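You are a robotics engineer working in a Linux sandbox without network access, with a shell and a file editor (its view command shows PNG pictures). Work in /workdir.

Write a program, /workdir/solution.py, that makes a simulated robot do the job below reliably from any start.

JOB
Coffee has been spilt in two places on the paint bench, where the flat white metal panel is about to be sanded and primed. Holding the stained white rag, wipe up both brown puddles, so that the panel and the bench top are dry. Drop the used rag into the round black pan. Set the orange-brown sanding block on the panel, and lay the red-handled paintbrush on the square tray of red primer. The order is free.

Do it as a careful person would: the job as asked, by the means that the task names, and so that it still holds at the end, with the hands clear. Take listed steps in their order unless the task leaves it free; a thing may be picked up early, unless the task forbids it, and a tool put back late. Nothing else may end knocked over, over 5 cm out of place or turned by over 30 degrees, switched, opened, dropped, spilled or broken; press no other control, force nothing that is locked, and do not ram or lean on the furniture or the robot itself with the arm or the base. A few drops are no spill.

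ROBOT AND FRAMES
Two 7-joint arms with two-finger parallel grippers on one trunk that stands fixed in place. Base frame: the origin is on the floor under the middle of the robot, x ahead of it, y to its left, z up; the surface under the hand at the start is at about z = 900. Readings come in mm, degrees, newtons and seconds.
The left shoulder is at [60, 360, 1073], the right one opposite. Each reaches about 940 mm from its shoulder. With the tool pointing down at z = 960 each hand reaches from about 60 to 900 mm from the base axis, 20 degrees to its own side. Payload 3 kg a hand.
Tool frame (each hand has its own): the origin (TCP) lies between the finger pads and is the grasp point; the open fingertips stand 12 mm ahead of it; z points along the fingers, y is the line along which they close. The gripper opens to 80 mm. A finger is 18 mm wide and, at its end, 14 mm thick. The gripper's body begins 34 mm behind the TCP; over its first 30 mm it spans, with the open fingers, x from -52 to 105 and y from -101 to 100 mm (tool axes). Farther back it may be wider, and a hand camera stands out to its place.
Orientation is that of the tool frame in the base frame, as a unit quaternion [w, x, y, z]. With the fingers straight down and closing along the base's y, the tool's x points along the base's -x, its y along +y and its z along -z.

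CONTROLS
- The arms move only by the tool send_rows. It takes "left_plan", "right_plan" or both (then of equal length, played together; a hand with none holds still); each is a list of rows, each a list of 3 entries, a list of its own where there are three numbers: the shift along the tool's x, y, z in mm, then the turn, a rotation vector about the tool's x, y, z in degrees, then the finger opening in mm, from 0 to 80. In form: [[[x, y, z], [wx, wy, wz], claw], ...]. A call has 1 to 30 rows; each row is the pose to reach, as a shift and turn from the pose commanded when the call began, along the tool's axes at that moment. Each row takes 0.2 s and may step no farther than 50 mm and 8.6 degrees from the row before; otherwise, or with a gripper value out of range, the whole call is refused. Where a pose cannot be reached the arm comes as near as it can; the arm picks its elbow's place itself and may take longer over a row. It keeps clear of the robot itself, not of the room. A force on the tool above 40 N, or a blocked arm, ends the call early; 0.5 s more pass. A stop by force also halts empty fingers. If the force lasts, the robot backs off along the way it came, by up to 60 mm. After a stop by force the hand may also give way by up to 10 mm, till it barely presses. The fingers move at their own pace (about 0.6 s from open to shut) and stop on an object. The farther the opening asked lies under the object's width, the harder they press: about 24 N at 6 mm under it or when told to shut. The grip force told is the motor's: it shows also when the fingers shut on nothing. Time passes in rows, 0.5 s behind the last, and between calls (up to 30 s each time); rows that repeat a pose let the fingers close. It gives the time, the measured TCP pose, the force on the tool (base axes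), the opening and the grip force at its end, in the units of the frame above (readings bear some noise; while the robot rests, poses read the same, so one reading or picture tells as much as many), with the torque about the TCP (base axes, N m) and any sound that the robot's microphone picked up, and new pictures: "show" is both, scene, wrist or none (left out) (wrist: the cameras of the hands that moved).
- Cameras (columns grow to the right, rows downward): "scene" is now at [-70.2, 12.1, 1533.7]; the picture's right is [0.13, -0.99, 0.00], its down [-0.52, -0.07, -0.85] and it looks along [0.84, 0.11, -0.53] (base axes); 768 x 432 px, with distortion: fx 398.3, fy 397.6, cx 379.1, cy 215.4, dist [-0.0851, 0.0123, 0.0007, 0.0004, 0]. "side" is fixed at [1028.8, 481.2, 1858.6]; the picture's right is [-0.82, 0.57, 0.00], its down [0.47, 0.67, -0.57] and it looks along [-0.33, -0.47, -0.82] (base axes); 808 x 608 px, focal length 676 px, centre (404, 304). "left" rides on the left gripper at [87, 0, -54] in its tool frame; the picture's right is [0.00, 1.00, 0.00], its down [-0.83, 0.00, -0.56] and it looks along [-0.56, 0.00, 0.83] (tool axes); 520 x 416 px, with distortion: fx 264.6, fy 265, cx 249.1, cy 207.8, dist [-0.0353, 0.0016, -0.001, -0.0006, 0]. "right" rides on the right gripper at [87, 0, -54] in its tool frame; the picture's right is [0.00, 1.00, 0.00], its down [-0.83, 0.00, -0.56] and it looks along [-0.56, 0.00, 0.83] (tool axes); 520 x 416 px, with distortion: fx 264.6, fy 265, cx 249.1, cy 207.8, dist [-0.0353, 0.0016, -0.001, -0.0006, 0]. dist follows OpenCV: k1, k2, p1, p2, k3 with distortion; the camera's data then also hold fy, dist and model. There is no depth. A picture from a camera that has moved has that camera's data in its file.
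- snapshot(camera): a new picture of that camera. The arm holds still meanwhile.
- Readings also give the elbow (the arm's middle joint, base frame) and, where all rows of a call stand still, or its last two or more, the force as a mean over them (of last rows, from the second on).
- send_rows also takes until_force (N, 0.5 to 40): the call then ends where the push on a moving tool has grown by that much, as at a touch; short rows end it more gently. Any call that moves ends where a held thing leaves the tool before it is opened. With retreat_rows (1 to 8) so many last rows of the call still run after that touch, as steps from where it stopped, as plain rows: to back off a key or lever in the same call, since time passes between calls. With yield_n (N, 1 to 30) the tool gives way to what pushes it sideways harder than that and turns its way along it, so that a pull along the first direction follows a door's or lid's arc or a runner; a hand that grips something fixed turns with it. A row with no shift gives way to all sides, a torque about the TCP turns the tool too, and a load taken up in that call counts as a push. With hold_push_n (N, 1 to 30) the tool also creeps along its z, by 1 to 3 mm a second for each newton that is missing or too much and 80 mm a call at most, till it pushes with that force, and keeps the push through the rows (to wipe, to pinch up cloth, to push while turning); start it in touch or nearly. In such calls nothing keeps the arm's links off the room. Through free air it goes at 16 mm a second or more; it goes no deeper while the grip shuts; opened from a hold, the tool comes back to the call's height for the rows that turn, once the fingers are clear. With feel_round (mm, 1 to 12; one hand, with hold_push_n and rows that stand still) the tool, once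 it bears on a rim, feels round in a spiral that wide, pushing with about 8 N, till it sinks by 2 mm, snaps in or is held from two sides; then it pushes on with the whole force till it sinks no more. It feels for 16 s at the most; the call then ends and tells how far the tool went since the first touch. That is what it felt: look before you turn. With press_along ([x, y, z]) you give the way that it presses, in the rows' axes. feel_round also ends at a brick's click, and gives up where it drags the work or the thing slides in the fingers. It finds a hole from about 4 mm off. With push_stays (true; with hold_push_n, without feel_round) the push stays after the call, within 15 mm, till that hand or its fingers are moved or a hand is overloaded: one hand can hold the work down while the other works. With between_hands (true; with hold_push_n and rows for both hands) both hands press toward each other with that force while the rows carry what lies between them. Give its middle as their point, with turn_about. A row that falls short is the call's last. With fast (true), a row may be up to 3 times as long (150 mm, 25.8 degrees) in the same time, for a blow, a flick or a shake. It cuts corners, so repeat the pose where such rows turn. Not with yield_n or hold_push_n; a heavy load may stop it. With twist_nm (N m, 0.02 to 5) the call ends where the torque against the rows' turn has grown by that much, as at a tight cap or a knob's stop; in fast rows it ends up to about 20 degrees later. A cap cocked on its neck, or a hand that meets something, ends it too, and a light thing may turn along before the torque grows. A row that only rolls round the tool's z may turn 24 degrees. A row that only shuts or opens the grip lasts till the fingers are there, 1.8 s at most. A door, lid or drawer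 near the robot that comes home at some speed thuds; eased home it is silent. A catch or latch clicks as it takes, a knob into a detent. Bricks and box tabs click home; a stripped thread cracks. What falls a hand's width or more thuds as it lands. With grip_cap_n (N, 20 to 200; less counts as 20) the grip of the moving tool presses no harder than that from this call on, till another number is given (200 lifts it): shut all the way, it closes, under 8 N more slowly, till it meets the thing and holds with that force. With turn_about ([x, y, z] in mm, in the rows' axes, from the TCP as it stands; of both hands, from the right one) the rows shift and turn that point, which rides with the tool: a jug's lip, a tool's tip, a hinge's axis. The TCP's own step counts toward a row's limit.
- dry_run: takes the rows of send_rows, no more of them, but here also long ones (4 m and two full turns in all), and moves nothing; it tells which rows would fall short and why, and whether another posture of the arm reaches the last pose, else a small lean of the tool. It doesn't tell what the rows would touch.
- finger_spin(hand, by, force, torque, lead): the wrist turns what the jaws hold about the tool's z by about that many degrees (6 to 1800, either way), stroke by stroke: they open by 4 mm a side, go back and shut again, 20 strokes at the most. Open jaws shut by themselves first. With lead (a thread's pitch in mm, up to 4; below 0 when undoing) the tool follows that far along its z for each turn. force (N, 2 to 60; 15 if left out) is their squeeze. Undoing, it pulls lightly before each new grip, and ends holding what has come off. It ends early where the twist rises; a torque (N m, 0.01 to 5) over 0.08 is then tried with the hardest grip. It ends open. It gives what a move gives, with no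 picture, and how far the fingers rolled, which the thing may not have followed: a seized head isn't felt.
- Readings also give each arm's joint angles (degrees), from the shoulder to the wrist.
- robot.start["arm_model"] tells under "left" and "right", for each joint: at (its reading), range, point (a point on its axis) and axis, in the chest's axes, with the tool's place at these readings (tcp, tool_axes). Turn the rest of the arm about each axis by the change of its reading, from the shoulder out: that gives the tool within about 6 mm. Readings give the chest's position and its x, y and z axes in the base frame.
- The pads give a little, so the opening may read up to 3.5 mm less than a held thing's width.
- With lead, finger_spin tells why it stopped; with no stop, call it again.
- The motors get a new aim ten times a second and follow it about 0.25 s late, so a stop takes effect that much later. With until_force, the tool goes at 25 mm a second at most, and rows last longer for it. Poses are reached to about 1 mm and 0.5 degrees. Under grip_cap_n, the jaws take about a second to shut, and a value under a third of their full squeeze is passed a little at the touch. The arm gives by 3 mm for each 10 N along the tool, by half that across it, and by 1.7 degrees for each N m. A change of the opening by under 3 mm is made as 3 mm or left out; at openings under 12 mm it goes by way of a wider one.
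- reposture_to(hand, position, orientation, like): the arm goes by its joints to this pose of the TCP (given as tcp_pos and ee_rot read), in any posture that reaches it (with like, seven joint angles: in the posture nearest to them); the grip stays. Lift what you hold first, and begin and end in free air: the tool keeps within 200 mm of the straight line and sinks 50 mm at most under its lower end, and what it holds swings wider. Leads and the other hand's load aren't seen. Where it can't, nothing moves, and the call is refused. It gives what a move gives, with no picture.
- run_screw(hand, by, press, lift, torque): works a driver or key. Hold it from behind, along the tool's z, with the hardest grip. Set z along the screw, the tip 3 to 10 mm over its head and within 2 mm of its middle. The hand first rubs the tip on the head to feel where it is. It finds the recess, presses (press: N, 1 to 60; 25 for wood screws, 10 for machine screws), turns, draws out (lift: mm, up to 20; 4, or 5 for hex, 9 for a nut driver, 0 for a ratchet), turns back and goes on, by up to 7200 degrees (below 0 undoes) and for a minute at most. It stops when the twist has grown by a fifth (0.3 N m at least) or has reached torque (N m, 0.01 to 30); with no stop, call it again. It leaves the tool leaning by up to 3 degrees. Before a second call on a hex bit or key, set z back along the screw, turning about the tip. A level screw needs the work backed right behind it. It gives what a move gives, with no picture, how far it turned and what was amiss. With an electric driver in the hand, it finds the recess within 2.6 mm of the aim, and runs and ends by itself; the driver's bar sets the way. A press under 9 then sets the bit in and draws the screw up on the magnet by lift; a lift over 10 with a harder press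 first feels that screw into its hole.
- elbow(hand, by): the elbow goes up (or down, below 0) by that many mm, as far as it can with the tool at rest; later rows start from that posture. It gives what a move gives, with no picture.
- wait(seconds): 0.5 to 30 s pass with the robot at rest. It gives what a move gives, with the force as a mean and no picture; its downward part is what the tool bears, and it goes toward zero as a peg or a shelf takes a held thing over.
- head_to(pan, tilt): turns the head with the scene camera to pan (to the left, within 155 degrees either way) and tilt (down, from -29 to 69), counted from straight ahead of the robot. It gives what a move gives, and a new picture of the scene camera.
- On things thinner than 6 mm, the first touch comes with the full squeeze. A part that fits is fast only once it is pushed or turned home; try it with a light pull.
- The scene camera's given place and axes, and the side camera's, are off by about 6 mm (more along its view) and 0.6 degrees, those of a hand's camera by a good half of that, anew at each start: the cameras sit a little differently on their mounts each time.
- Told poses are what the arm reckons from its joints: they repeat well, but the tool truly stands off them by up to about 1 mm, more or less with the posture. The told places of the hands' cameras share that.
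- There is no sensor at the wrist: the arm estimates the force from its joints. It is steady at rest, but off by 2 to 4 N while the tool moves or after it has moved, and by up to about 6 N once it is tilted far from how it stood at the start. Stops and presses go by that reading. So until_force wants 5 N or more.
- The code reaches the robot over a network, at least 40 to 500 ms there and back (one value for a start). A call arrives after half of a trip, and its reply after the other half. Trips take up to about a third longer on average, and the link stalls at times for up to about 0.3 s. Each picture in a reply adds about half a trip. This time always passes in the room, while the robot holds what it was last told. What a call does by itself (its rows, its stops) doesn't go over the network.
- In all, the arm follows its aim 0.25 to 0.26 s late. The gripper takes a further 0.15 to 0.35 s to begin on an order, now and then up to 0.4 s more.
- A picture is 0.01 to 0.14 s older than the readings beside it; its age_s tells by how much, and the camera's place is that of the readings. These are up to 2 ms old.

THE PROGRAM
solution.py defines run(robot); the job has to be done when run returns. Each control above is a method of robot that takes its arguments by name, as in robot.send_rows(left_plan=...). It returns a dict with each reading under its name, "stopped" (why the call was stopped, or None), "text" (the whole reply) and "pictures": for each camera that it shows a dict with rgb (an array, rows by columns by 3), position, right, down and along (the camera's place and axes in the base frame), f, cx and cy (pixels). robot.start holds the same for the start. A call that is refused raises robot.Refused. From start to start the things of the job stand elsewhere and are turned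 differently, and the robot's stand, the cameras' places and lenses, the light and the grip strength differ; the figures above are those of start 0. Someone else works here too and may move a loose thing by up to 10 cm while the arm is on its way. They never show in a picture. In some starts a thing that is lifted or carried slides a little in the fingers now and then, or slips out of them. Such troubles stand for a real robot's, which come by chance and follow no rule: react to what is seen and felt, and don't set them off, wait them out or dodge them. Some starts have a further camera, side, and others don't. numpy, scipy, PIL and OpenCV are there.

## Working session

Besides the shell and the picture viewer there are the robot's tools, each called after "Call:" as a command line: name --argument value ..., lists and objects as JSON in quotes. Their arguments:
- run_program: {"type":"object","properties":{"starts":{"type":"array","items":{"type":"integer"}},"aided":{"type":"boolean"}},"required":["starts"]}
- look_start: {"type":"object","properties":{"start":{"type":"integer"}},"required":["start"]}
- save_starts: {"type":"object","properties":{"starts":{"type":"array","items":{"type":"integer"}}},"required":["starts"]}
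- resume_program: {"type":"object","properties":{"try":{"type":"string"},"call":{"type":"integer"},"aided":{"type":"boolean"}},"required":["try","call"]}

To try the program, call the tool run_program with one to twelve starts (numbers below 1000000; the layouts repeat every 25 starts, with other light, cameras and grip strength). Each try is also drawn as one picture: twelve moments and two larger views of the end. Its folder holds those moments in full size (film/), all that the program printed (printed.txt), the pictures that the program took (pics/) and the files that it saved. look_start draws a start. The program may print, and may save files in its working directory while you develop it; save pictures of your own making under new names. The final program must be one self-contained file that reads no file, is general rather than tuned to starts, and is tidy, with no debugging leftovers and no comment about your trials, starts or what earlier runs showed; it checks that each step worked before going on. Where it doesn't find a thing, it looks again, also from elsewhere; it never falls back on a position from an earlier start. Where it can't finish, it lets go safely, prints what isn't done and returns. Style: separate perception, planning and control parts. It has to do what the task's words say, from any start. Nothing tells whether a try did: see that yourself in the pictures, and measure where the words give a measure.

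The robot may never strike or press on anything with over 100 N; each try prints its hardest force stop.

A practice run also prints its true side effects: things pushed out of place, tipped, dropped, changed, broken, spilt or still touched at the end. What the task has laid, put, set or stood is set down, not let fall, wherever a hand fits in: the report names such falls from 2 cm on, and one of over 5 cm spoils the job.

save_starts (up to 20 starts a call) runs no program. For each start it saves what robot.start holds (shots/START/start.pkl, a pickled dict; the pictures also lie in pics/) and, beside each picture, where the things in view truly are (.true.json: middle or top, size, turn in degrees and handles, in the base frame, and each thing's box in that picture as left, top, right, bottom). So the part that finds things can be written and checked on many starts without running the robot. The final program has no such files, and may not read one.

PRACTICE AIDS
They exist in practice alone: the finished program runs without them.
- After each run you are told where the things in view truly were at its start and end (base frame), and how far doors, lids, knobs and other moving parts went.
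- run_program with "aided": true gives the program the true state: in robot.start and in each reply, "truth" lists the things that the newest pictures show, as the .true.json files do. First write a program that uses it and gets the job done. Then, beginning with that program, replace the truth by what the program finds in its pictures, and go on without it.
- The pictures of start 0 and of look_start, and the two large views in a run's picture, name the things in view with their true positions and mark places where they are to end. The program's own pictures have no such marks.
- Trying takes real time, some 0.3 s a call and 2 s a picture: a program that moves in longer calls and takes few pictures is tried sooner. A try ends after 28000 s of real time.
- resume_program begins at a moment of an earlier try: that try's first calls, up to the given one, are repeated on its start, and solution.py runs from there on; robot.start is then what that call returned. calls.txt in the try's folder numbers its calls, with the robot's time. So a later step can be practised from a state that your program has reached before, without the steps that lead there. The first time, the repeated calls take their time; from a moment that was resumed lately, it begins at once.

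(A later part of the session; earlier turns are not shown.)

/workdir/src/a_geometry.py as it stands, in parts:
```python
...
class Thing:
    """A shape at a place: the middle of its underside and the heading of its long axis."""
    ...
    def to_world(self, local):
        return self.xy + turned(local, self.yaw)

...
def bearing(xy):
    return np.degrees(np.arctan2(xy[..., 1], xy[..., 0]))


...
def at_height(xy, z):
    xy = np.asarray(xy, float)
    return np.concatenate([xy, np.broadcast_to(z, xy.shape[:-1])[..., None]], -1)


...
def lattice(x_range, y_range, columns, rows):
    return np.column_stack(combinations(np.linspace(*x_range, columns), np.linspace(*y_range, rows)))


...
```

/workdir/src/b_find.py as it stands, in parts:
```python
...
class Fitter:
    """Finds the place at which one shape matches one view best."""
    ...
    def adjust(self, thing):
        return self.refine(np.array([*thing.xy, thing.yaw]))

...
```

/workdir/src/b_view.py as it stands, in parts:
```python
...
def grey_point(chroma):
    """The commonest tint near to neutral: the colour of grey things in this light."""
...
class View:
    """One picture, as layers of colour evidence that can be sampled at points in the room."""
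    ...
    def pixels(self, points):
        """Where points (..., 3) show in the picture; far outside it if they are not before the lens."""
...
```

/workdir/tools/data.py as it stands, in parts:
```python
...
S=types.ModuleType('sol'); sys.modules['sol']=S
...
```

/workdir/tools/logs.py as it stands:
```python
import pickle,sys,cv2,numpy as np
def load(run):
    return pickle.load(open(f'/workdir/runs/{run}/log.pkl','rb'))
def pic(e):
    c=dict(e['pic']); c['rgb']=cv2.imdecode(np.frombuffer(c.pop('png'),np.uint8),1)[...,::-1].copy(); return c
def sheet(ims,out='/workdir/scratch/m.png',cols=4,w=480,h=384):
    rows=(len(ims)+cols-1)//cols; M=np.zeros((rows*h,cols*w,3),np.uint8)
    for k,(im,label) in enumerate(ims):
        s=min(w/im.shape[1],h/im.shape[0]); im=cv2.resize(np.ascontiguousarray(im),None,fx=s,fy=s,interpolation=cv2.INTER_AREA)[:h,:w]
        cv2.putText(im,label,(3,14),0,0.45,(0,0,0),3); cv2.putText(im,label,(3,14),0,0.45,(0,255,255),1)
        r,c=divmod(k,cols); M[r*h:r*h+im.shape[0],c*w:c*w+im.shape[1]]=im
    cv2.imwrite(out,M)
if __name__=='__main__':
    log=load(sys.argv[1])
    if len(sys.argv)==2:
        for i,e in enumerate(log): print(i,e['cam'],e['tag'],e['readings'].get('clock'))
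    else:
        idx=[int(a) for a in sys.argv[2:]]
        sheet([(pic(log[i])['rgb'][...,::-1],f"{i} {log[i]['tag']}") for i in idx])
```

Call:
run_program --starts '[106,113,117,121]'

```text
start 106: the program ran to its end; ended at 1694 s after 615 calls; force stops 0; side effects: none; picture: runs/018_start106/film.png
truly, at the start (base frame, mm): shop rag middle [721.0, -298.0, 901.0], its own corners [[698.0, -175.0, 901.0], [599.0, -320.0, 901.0], [743.0, -417.0, 903.0], [843.0, -278.0, 901.0]], 100% lying open; oil drain pan middle [537.0, -198.0, 930.0], turned 45.0 degrees; sanding block middle [945.0, 386.0, 915.0], turned 115.0 degrees; trailer door patch middle [544.0, 64.0, 906.0], turned -135.0 degrees; paint brush middle [769.0, 407.0, 908.0], turned -139.0 degrees; primer tray middle [841.0, 191.0, 908.0], turned 45.0 degrees
truly, at the end (base frame, mm): shop rag middle [529.0, -176.0, 919.0], its own corners [[512.0, -195.0, 905.0], [551.0, -221.0, 905.0], [481.0, -198.0, 905.0], [535.0, -158.0, 905.0]], 25% lying open; oil drain pan middle [537.0, -198.0, 930.0], turned 45.0 degrees; sanding block middle [546.0, 65.0, 927.0], turned 45.0 degrees; trailer door patch middle [544.0, 64.0, 906.0], turned -135.0 degrees; paint brush middle [843.0, 192.0, 923.0], turned -149.0 degrees; primer tray middle [841.0, 191.0, 908.0], turned 45.0 degrees
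truly, parts that move: spray gun trigger turns from 0 (shut) to 22 (open) degrees: -0 at the start, -0 to -0 on the way, -0 at the end; paint mixer lid turns from 0 (shut) to 100 (open) degrees: -0 at the start, -0 to -0 on the way, -0 at the end; paint mixer timer dial turns from 0 (shut) to 180 (open) degrees: 0 at the start, 0 to 0 on the way, 0 at the end; paint bench disc drawer slides from 0 (shut) to 359 (open) mm: 0 at the start, 0 to 0 on the way, 0 at the end; paint bench buckle drawer slides from 0 (shut) to 359 (open) mm: 0 at the start, 0 to 0 on the way, 0 at the end
Setback: the sanding block cannot be made out
Setback: the sanding block cannot be made out
Setback: the sanding block does not stay in place
Setback: the sanding block cannot be made out
Setback: the sanding block does not stay in place
Setback: the sanding block cannot be made out
Setback: the sanding block cannot be made out
The job is done.

start 113: the program ran to its end; ended at 348 s after 142 calls; force stops 0; side effects: none; picture: runs/018_start113/film.png
truly, at the start (base frame, mm): shop rag middle [721.0, -227.0, 901.0], its own corners [[698.0, -104.0, 901.0], [599.0, -250.0, 901.0], [743.0, -346.0, 903.0], [843.0, -208.0, 901.0]], 100% lying open; oil drain pan middle [537.0, -127.0, 930.0], turned 45.0 degrees; sanding block middle [902.0, 500.0, 915.0], turned -145.0 degrees; trailer door patch middle [545.0, 134.0, 906.0], turned -135.0 degrees; paint brush middle [708.0, 329.0, 908.0], turned -140.0 degrees; primer tray middle [842.0, 261.0, 908.0], turned 45.0 degrees
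truly, at the end (base frame, mm): shop rag middle [529.0, -125.0, 923.0], its own corners [[499.0, -111.0, 905.0], [488.0, -115.0, 905.0], [527.0, -143.0, 905.0], [567.0, -152.0, 905.0]], 26% lying open; oil drain pan middle [537.0, -127.0, 930.0], turned 45.0 degrees; sanding block middle [546.0, 135.0, 927.0], turned -136.0 degrees; trailer door patch middle [545.0, 134.0, 906.0], turned -135.0 degrees; paint brush middle [844.0, 267.0, 923.0], turned -134.0 degrees; primer tray middle [842.0, 261.0, 908.0], turned 45.0 degrees
truly, parts that move: spray gun trigger turns from 0 (shut) to 22 (open) degrees: -0 at the start, -0 to -0 on the way, -0 at the end; paint mixer lid turns from 0 (shut) to 100 (open) degrees: -0 at the start, -0 to -0 on the way, -0 at the end; paint mixer timer dial turns from 0 (shut) to 180 (open) degrees: 0 at the start, 0 to 0 on the way, 0 at the end; paint bench buckle drawer slides from 0 (shut) to 359 (open) mm: 0 at the start, 0 to 0 on the way, 0 at the end
Setback: the rag is not in the fingers
The job is done.

start 117: the program ran to its end; ended at 521 s after 192 calls; force stops 0; side effects: none; picture: runs/018_start117/film.png
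truly, at the start (base frame, mm): shop rag middle [756.0, -263.0, 901.0], its own corners [[734.0, -139.0, 901.0], [634.0, -285.0, 901.0], [779.0, -381.0, 903.0], [878.0, -243.0, 901.0]], 100% lying open; oil drain pan middle [601.0, -140.0, 930.0], turned 136.0 degrees; sanding block middle [960.0, 434.0, 915.0], turned 90.0 degrees; trailer door patch middle [580.0, 99.0, 906.0], turned -135.0 degrees; paint brush middle [808.0, 439.0, 908.0], turned 43.0 degrees; primer tray middle [877.0, 226.0, 908.0], turned 45.0 degrees
truly, at the end (base frame, mm): shop rag middle [607.0, -127.0, 923.0], its own corners [[574.0, -143.0, 905.0], [668.0, -153.0, 905.0], [589.0, -118.0, 905.0], [560.0, -138.0, 905.0]], 27% lying open; oil drain pan middle [601.0, -140.0, 930.0], turned 136.0 degrees; sanding block middle [580.0, 97.0, 927.0], turned 46.0 degrees; trailer door patch middle [580.0, 99.0, 906.0], turned -135.0 degrees; paint brush middle [875.0, 227.0, 924.0], turned 0.0 degrees; primer tray middle [877.0, 226.0, 908.0], turned 45.0 degrees
truly, parts that move: spray gun trigger turns from 0 (shut) to 22 (open) degrees: -0 at the start, -0 to -0 on the way, -0 at the end; paint mixer lid turns from 0 (shut) to 100 (open) degrees: -0 at the start, -0 to -0 on the way, -0 at the end; paint mixer timer dial turns from 0 (shut) to 180 (open) degrees: 0 at the start, 0 to 0 on the way, 0 at the end; paint bench disc drawer slides from 0 (shut) to 359 (open) mm: 0 at the start, 0 to 0 on the way, 0 at the end; paint bench buckle drawer slides from 0 (shut) to 359 (open) mm: 0 at the start, 0 to 0 on the way, 0 at the end
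Setback: the sanding block is not in the fingers
Setback: the sanding block is not in the fingers
Setback: the sanding block is not in the fingers
The job is done.

start 121: the program ran to its end; ended at 483 s after 189 calls; force stops 0; side effects: none; picture: runs/018_start121/film.png
truly, at the start (base frame, mm): shop rag middle [756.0, -263.0, 901.0], its own corners [[734.0, -139.0, 901.0], [634.0, -285.0, 901.0], [779.0, -381.0, 903.0], [878.0, -243.0, 901.0]], 100% lying open; oil drain pan middle [573.0, -163.0, 930.0], turned 45.0 degrees; sanding block middle [925.0, 489.0, 915.0], turned 65.0 degrees; trailer door patch middle [580.0, 99.0, 906.0], turned -135.0 degrees; paint brush middle [795.0, 380.0, 908.0], turned 118.0 degrees; primer tray middle [877.0, 226.0, 908.0], turned 45.0 degrees
truly, at the end (base frame, mm): shop rag middle [594.0, -156.0, 921.0], its own corners [[571.0, -138.0, 905.0], [598.0, -185.0, 905.0], [623.0, -141.0, 918.0], [574.0, -106.0, 905.0]], 27% lying open; oil drain pan middle [573.0, -163.0, 930.0], turned 45.0 degrees; sanding block middle [579.0, 96.0, 927.0], turned 45.0 degrees; trailer door patch middle [580.0, 99.0, 906.0], turned -135.0 degrees; paint brush middle [875.0, 226.0, 923.0], turned -151.0 degrees; primer tray middle [877.0, 226.0, 908.0], turned 45.0 degrees
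truly, parts that move: spray gun trigger turns from 0 (shut) to 22 (open) degrees: -0 at the start, -0 to -0 on the way, -0 at the end; paint mixer lid turns from 0 (shut) to 100 (open) degrees: -0 at the start, -0 to -0 on the way, -0 at the end; paint mixer timer dial turns from 0 (shut) to 180 (open) degrees: 0 at the start, 0 to 0 on the way, 0 at the end; paint bench disc drawer slides from 0 (shut) to 359 (open) mm: 0 at the start, 0 to 0 on the way, 0 at the end
Setback: the rag is not in the fingers
Setback: the rag is not in the fingers
The job is done.
```

```bash
cd /workdir; cp solution.py scratch/final_v1.py; ls runs/018_start106/pics | wc -l; ls runs/018_start106/pics | grep png | sed -n 30,70p | tr '\n' ' '; cat runs/018_start106/pics/$(ls runs/018_start106/pics | grep json | sed -n 40p)
```

```text
676
106_left.png 111_left.png 112_scene.png 117_left.png 120_left.png 122_left.png 126_left.png 129_left.png 132_left.png 135_scene.png 136_scene.png 137_scene.png 138_left.png 139_right.png 141_left.png 144_scene.png 145_scene.png 146_scene.png 147_left.png 148_right.png 150_left.png 152_scene.png 153_scene.png 154_scene.png 155_left.png 156_right.png 159_left.png 162_left.png 164_left.png 167_left.png 170_left.png 172_left.png 174_left.png 177_scene.png 178_scene.png 179_scene.png 180_left.png 181_right.png 183_left.png 185_scene.png 186_scene.png {"position": [-79.6, -34.0, 1523.7], "right": [-0.3734, -0.9277, 0.0], "down": [-0.5706, 0.2296, -0.7885], "along": [0.7315, -0.2944, -0.615], "f": 399.9, "cx": 379.1, "cy": 215.4, "fy": 399.2, "dist": [-0.0851, 0.0123, 0.0007, 0.0004, 0], "model": "radial", "age_s": 0.072}
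```

```bash
cd /workdir; export OMP_NUM_THREADS=1; cat > tools/pics.py <<'EOF'
"""Sheet of a run's own pictures: pics.py RUN name..."""
import sys,cv2; sys.path.insert(0,'/workdir/tools')
from logs import sheet
import glob,os
run=sys.argv[1]; fs=[]
for n in sys.argv[2:]: fs+=sorted(glob.glob(f'/workdir/runs/{run}/pics/{n}*.png'))
sheet([(cv2.imread(f),os.path.basename(f)) for f in fs][:16])
EOF
python tools/pics.py 018_start106 122 126 129 132 135 136 137 138 141 150 159 162
```

```text
(no output)
```

View /workdir/scratch/m.png

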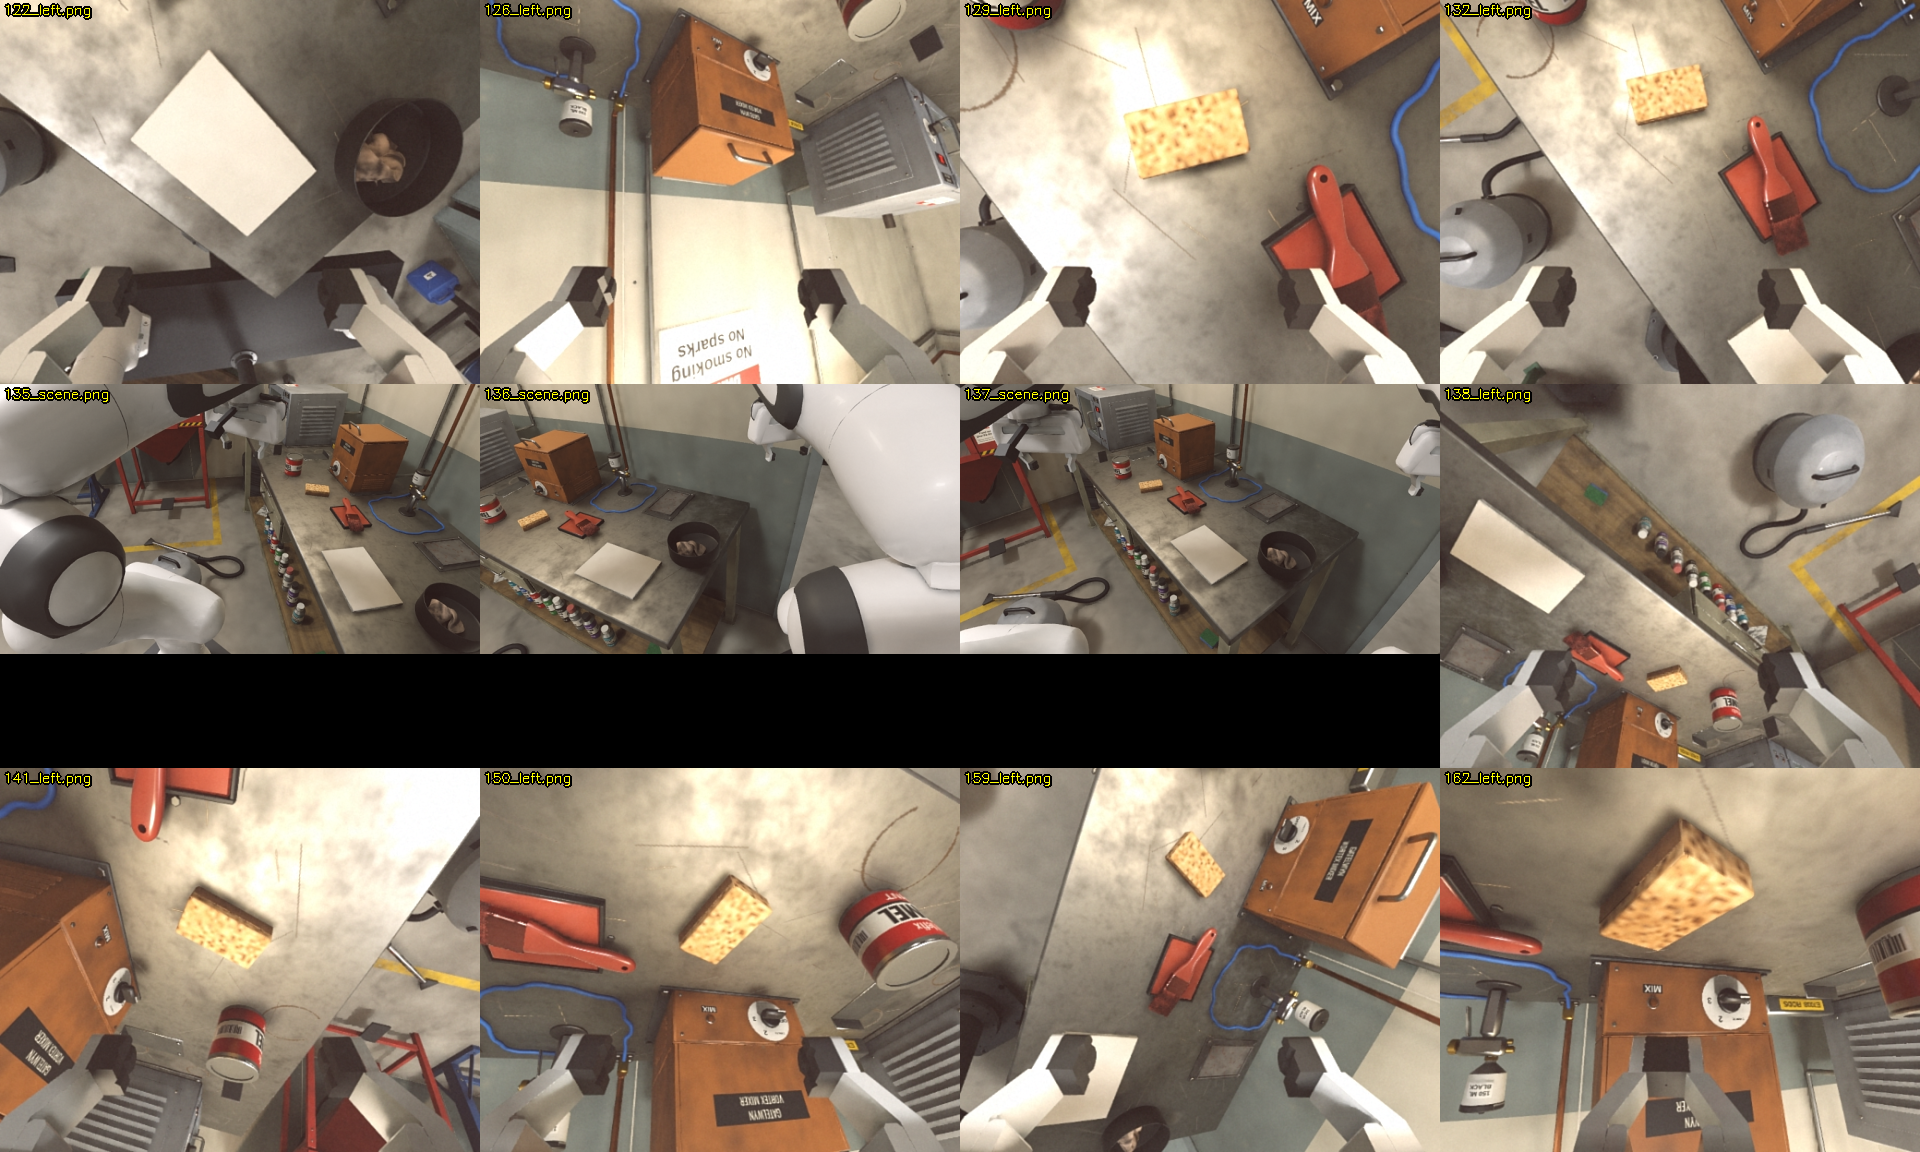

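Call:
save_starts --starts '[1000,1001,1002,1003,1004,1005,1006,1007,1008,1009,1010,1011,1012,1013,1014,1015,1016,1017,1018,1019]'

```text
shots/1000: start.pkl, pics/000_scene.true.json, pics/000_right.true.json, pics/000_left.true.json, pics/000_side.true.json
shots/1001: start.pkl, pics/000_scene.true.json, pics/000_right.true.json, pics/000_left.true.json, pics/000_side.true.json
shots/1002: start.pkl, pics/000_scene.true.json, pics/000_right.true.json, pics/000_left.true.json, pics/000_side.true.json
shots/1003: start.pkl, pics/000_scene.true.json, pics/000_right.true.json, pics/000_left.true.json, pics/000_side.true.json
shots/1004: start.pkl, pics/000_scene.true.json, pics/000_right.true.json, pics/000_left.true.json, pics/000_side.true.json
shots/1005: start.pkl, pics/000_scene.true.json, pics/000_right.true.json, pics/000_left.true.json, pics/000_side.true.json
shots/1006: start.pkl, pics/000_scene.true.json, pics/000_right.true.json, pics/000_left.true.json, pics/000_side.true.json
shots/1007: start.pkl, pics/000_scene.true.json, pics/000_right.true.json, pics/000_left.true.json, pics/000_side.true.json
shots/1008: start.pkl, pics/000_scene.true.json, pics/000_right.true.json, pics/000_left.true.json, pics/000_side.true.json
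shots/1009: start.pkl, pics/000_scene.true.json, pics/000_right.true.json, pics/000_left.true.json, pics/000_side.true.json
shots/1010: start.pkl, pics/000_scene.true.json, pics/000_right.true.json, pics/000_left.true.json, pics/000_side.true.json
shots/1011: start.pkl, pics/000_scene.true.json, pics/000_right.true.json, pics/000_left.true.json, pics/000_side.true.json
shots/1012: start.pkl, pics/000_scene.true.json, pics/000_right.true.json, pics/000_left.true.json, pics/000_side.true.json
shots/1013: start.pkl, pics/000_scene.true.json, pics/000_right.true.json, pics/000_left.true.json, pics/000_side.true.json
shots/1014: start.pkl, pics/000_scene.true.json, pics/000_right.true.json, pics/000_left.true.json, pics/000_side.true.json
shots/1015: start.pkl, pics/000_scene.true.json, pics/000_right.true.json, pics/000_left.true.json, pics/000_side.true.json
shots/1016: start.pkl, pics/000_scene.true.json, pics/000_right.true.json, pics/000_left.true.json, pics/000_side.true.json
shots/1017: start.pkl, pics/000_scene.true.json, pics/000_right.true.json, pics/000_left.true.json, pics/000_side.true.json
shots/1018: start.pkl, pics/000_scene.true.json, pics/000_right.true.json, pics/000_left.true.json, pics/000_side.true.json
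shots/1019: start.pkl, pics/000_scene.true.json, pics/000_right.true.json, pics/000_left.true.json, pics/000_side.true.json
```

```bash
cd /workdir; cat tools/layouts.py; export OMP_NUM_THREADS=1; cat > scratch/v.py <<'EOF'
import sys,json; sys.path.insert(0,'tools')
from data import *
np.set_printoptions(suppress=True,precision=2)
for n in (129,141,150,162):
    c=json.load(open(f'runs/018_start106/pics/{n}_left.json')); c['rgb']=cv2.imread(f'runs/018_start106/pics/{n}_left.png')[...,::-1].copy()
    v=S.View(c,[]); t=S.Thing(S.BLOCK,np.array([945.,386]),115.)
    f=S.Fitter(v,S.BLOCK,900.).adjust(t)
    px=np.rint(v.pixels(S.at_height(t.to_world(S.lattice((-40,40),(-20,20),12,6)),930.))).astype(int)
    rgb=cv2.GaussianBlur(c['rgb'].astype(np.float32),(0,0),.7); logs=np.log(rgb-v.SHADOW_TINT+10); ch=logs[...,:2]-logs[...,1:]; g=S.grey_point(ch[::4,::4].reshape(-1,2)); ch-=g
    q=ch[px[:,1],px[:,0]]
    print(n,round(f.score,2),'grey',g,'rgb',np.percentile(rgb[px[:,1],px[:,0]],[10,50,90],axis=0).round(),'hue',np.percentile(S.bearing(q),[10,50,90]),'str',np.percentile(np.linalg.norm(q,axis=1),[10,50,90]))
EOF
python scratch/v.py
```

```text
import json,glob,pickle,numpy as np
def truth(s):
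    d={}
    for f in glob.glob(f'/workdir/shots/{s}/pics/*.true.json'):
        for t in json.load(open(f))['things']: d[t['name']]=t
    return d
if __name__=='__main__':
  for s in range(25):
    d=truth(s)
    st=pickle.load(open(f'/workdir/shots/{s}/start.pkl','rb'))
    p=d['trailer door patch']; a=np.radians(p['yaw']+90); R=np.array([[np.cos(a),-np.sin(a)],[np.sin(a),np.cos(a)]])
    loc=lambda n:(R.T@(np.array(d[n]['centre'][:2])-p['centre'][:2])+[590,-120]).round().astype(int).tolist() if n in d else None
    g=lambda n:(np.array(d[n]['centre'][:2]).astype(int).tolist(),d[n].get('yaw')) if n in d else None
    print(s,'side' in st['pictures'],'pan',g('trailer door patch'),'rag',g('shop rag')[0],'blk',g('sanding block'),'br',g('paint brush'),'| loc',loc('sanding block'),loc('paint brush'),loc('primer tray'),loc('oil drain pan'),loc('shop rag'))
129 0.52 grey [0.04 0.14] rgb [[250. 195. 117.]
 [254. 225. 145.]
 [255. 246. 171.]] hue [64.2  79.76 98.79] str [0.22 0.29 0.39]
141 0.42 grey [0.05 0.14] rgb [[249. 208. 131.]
 [254. 228. 147.]
 [255. 248. 170.]] hue [71.06 83.33 99.74] str [0.24 0.29 0.34]
150 0.55 grey [0.05 0.16] rgb [[249. 204. 126.]
 [254. 223. 146.]
 [255. 242. 163.]] hue [69.25 80.64 96.04] str [0.22 0.27 0.33]
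162 0.8 grey [0.06 0.17] rgb [[220. 153.  87.]
 [241. 176. 105.]
 [254. 211. 136.]] hue [54.33 56.72 70.58] str [0.28 0.4  0.47]
```

Call:
save_starts --starts '[1020,1021,1022,1023,1024,1025,1026,1027,1028,1029,1030,1031,1032,1033,1034,1035,1036,1037,1038,1039]'

```text
shots/1020: start.pkl, pics/000_scene.true.json, pics/000_right.true.json, pics/000_left.true.json, pics/000_side.true.json
shots/1021: start.pkl, pics/000_scene.true.json, pics/000_right.true.json, pics/000_left.true.json, pics/000_side.true.json
shots/1022: start.pkl, pics/000_scene.true.json, pics/000_right.true.json, pics/000_left.true.json, pics/000_side.true.json
shots/1023: start.pkl, pics/000_scene.true.json, pics/000_right.true.json, pics/000_left.true.json, pics/000_side.true.json
shots/1024: start.pkl, pics/000_scene.true.json, pics/000_right.true.json, pics/000_left.true.json, pics/000_side.true.json
shots/1025: start.pkl, pics/000_scene.true.json, pics/000_right.true.json, pics/000_left.true.json, pics/000_side.true.json
shots/1026: start.pkl, pics/000_scene.true.json, pics/000_right.true.json, pics/000_left.true.json, pics/000_side.true.json
shots/1027: start.pkl, pics/000_scene.true.json, pics/000_right.true.json, pics/000_left.true.json, pics/000_side.true.json
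shots/1028: start.pkl, pics/000_scene.true.json, pics/000_right.true.json, pics/000_left.true.json, pics/000_side.true.json
shots/1029: start.pkl, pics/000_scene.true.json, pics/000_right.true.json, pics/000_left.true.json, pics/000_side.true.json
shots/1030: start.pkl, pics/000_scene.true.json, pics/000_right.true.json, pics/000_left.true.json, pics/000_side.true.json
shots/1031: start.pkl, pics/000_scene.true.json, pics/000_right.true.json, pics/000_left.true.json, pics/000_side.true.json
shots/1032: start.pkl, pics/000_scene.true.json, pics/000_right.true.json, pics/000_left.true.json, pics/000_side.true.json
shots/1033: start.pkl, pics/000_scene.true.json, pics/000_right.true.json, pics/000_left.true.json, pics/000_side.true.json
shots/1034: start.pkl, pics/000_scene.true.json, pics/000_right.true.json, pics/000_left.true.json, pics/000_side.true.json
shots/1035: start.pkl, pics/000_scene.true.json, pics/000_right.true.json, pics/000_left.true.json, pics/000_side.true.json
shots/1036: start.pkl, pics/000_scene.true.json, pics/000_right.true.json, pics/000_left.true.json, pics/000_side.true.json
shots/1037: start.pkl, pics/000_scene.true.json, pics/000_right.true.json, pics/000_left.true.json, pics/000_side.true.json
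shots/1038: start.pkl, pics/000_scene.true.json, pics/000_right.true.json, pics/000_left.true.json, pics/000_side.true.json
shots/1039: start.pkl, pics/000_scene.true.json, pics/000_right.true.json, pics/000_left.true.json, pics/000_side.true.json
```

Call:
save_starts --starts '[1040,1041,1042,1043,1044,1045,1046,1047,1048,1049,1050,1051,1052,1053,1054,1055,1056,1057,1058,1059]'

```text
shots/1040: start.pkl, pics/000_scene.true.json, pics/000_right.true.json, pics/000_left.true.json, pics/000_side.true.json
shots/1041: start.pkl, pics/000_scene.true.json, pics/000_right.true.json, pics/000_left.true.json, pics/000_side.true.json
shots/1042: start.pkl, pics/000_scene.true.json, pics/000_right.true.json, pics/000_left.true.json, pics/000_side.true.json
shots/1043: start.pkl, pics/000_scene.true.json, pics/000_right.true.json, pics/000_left.true.json, pics/000_side.true.json
shots/1044: start.pkl, pics/000_scene.true.json, pics/000_right.true.json, pics/000_left.true.json, pics/000_side.true.json
shots/1045: start.pkl, pics/000_scene.true.json, pics/000_right.true.json, pics/000_left.true.json, pics/000_side.true.json
shots/1046: start.pkl, pics/000_scene.true.json, pics/000_right.true.json, pics/000_left.true.json, pics/000_side.true.json
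shots/1047: start.pkl, pics/000_scene.true.json, pics/000_right.true.json, pics/000_left.true.json, pics/000_side.true.json
shots/1048: start.pkl, pics/000_scene.true.json, pics/000_right.true.json, pics/000_left.true.json, pics/000_side.true.json
shots/1049: start.pkl, pics/000_scene.true.json, pics/000_right.true.json, pics/000_left.true.json, pics/000_side.true.json
shots/1050: start.pkl, pics/000_scene.true.json, pics/000_right.true.json, pics/000_left.true.json, pics/000_side.true.json
shots/1051: start.pkl, pics/000_scene.true.json, pics/000_right.true.json, pics/000_left.true.json, pics/000_side.true.json
shots/1052: start.pkl, pics/000_scene.true.json, pics/000_right.true.json, pics/000_left.true.json, pics/000_side.true.json
shots/1053: start.pkl, pics/000_scene.true.json, pics/000_right.true.json, pics/000_left.true.json, pics/000_side.true.json
shots/1054: start.pkl, pics/000_scene.true.json, pics/000_right.true.json, pics/000_left.true.json, pics/000_side.true.json
shots/1055: start.pkl, pics/000_scene.true.json, pics/000_right.true.json, pics/000_left.true.json, pics/000_side.true.json
shots/1056: start.pkl, pics/000_scene.true.json, pics/000_right.true.json, pics/000_left.true.json, pics/000_side.true.json
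shots/1057: start.pkl, pics/000_scene.true.json, pics/000_right.true.json, pics/000_left.true.json, pics/000_side.true.json
shots/1058: start.pkl, pics/000_scene.true.json, pics/000_right.true.json, pics/000_left.true.json, pics/000_side.true.json
shots/1059: start.pkl, pics/000_scene.true.json, pics/000_right.true.json, pics/000_left.true.json, pics/000_side.true.json
```

Call:
save_starts --starts '[1060,1061,1062,1063,1064,1065,1066,1067,1068,1069,1070,1071,1072,1073,1074,1075,1076,1077,1078,1079]'

```text
shots/1060: start.pkl, pics/000_scene.true.json, pics/000_right.true.json, pics/000_left.true.json, pics/000_side.true.json
shots/1061: start.pkl, pics/000_scene.true.json, pics/000_right.true.json, pics/000_left.true.json, pics/000_side.true.json
shots/1062: start.pkl, pics/000_scene.true.json, pics/000_right.true.json, pics/000_left.true.json, pics/000_side.true.json
shots/1063: start.pkl, pics/000_scene.true.json, pics/000_right.true.json, pics/000_left.true.json, pics/000_side.true.json
shots/1064: start.pkl, pics/000_scene.true.json, pics/000_right.true.json, pics/000_left.true.json, pics/000_side.true.json
shots/1065: start.pkl, pics/000_scene.true.json, pics/000_right.true.json, pics/000_left.true.json, pics/000_side.true.json
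shots/1066: start.pkl, pics/000_scene.true.json, pics/000_right.true.json, pics/000_left.true.json, pics/000_side.true.json
shots/1067: start.pkl, pics/000_scene.true.json, pics/000_right.true.json, pics/000_left.true.json, pics/000_side.true.json
shots/1068: start.pkl, pics/000_scene.true.json, pics/000_right.true.json, pics/000_left.true.json, pics/000_side.true.json
shots/1069: start.pkl, pics/000_scene.true.json, pics/000_right.true.json, pics/000_left.true.json, pics/000_side.true.json
shots/1070: start.pkl, pics/000_scene.true.json, pics/000_right.true.json, pics/000_left.true.json, pics/000_side.true.json
shots/1071: start.pkl, pics/000_scene.true.json, pics/000_right.true.json, pics/000_left.true.json, pics/000_side.true.json
shots/1072: start.pkl, pics/000_scene.true.json, pics/000_right.true.json, pics/000_left.true.json, pics/000_side.true.json
shots/1073: start.pkl, pics/000_scene.true.json, pics/000_right.true.json, pics/000_left.true.json, pics/000_side.true.json
shots/1074: start.pkl, pics/000_scene.true.json, pics/000_right.true.json, pics/000_left.true.json, pics/000_side.true.json
shots/1075: start.pkl, pics/000_scene.true.json, pics/000_right.true.json, pics/000_left.true.json, pics/000_side.true.json
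shots/1076: start.pkl, pics/000_scene.true.json, pics/000_right.true.json, pics/000_left.true.json, pics/000_side.true.json
shots/1077: start.pkl, pics/000_scene.true.json, pics/000_right.true.json, pics/000_left.true.json, pics/000_side.true.json
shots/1078: start.pkl, pics/000_scene.true.json, pics/000_right.true.json, pics/000_left.true.json, pics/000_side.true.json
shots/1079: start.pkl, pics/000_scene.true.json, pics/000_right.true.json, pics/000_left.true.json, pics/000_side.true.json
```

```bash
cd /workdir; export OMP_NUM_THREADS=1; cat > scratch/expo.py <<'EOF'
import sys,json; sys.path.insert(0,'tools')
from data import *
np.set_printoptions(suppress=True,precision=2)
rows=[]
for s in list(range(25))+list(range(1000,1080)):
    st=pickle.load(open(f'shots/{s}/start.pkl','rb'))
    for cam in('scene','left','right'):
        rgb=st['pictures'][cam]['rgb']; sm=cv2.GaussianBlur(rgb.astype(np.float32),(0,0),.7)
        logs=np.log(sm-S.View.SHADOW_TINT+10); ch=logs[...,:2]-logs[...,1:]; g=S.grey_point(ch[::4,::4].reshape(-1,2))
        rows.append((s,cam,rgb.mean(),(rgb[...,0]>250).mean(),*g,np.std(rgb-cv2.medianBlur(rgb,3).astype(float)),rgb))
for cam in('scene','left','right'):
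    a=np.array([r[2:7] for r in rows if r[1]==cam]); print(cam); print(np.percentile(a,[0,5,50,95,100],axis=0))
H=[r for r in rows if r[1]!='scene']
pick=[]
for k in (2,4,5,6):
    o=sorted(H,key=lambda r:r[k]); pick+=o[:2]+o[-2:]
sheet([(r[7][...,::-1],f'{r[0]} {r[1]} m{r[2]:.0f} g{r[4]:.2f},{r[5]:.2f} n{r[6]:.1f}') for r in pick])
c=cv2.imread('runs/018_start106/pics/000_left.png'); print('106 left',c.mean())
EOF
python scratch/expo.py
```

```text
scene
[[ 89.57   0.    -0.09   0.04   1.83]
 [ 94.67   0.    -0.03   0.07   2.01]
 [109.43   0.     0.02   0.11   3.28]
 [125.32   0.05   0.06   0.15   4.55]
 [145.69   0.14   0.1    0.17   5.37]]
left
[[ 82.07   0.    -0.06   0.05   0.99]
 [ 90.79   0.    -0.02   0.09   1.28]
 [103.48   0.     0.02   0.13   2.29]
 [128.76   0.03   0.06   0.16   3.99]
 [153.47   0.1    0.09   0.17   4.88]]
right
[[ 79.71   0.    -0.07   0.05   0.95]
 [ 91.53   0.    -0.04   0.08   1.18]
 [108.45   0.     0.01   0.11   2.  ]
 [128.54   0.05   0.05   0.15   3.1 ]
 [158.3    0.17   0.12   0.18   3.48]]
106 left 136.7874445266272
```

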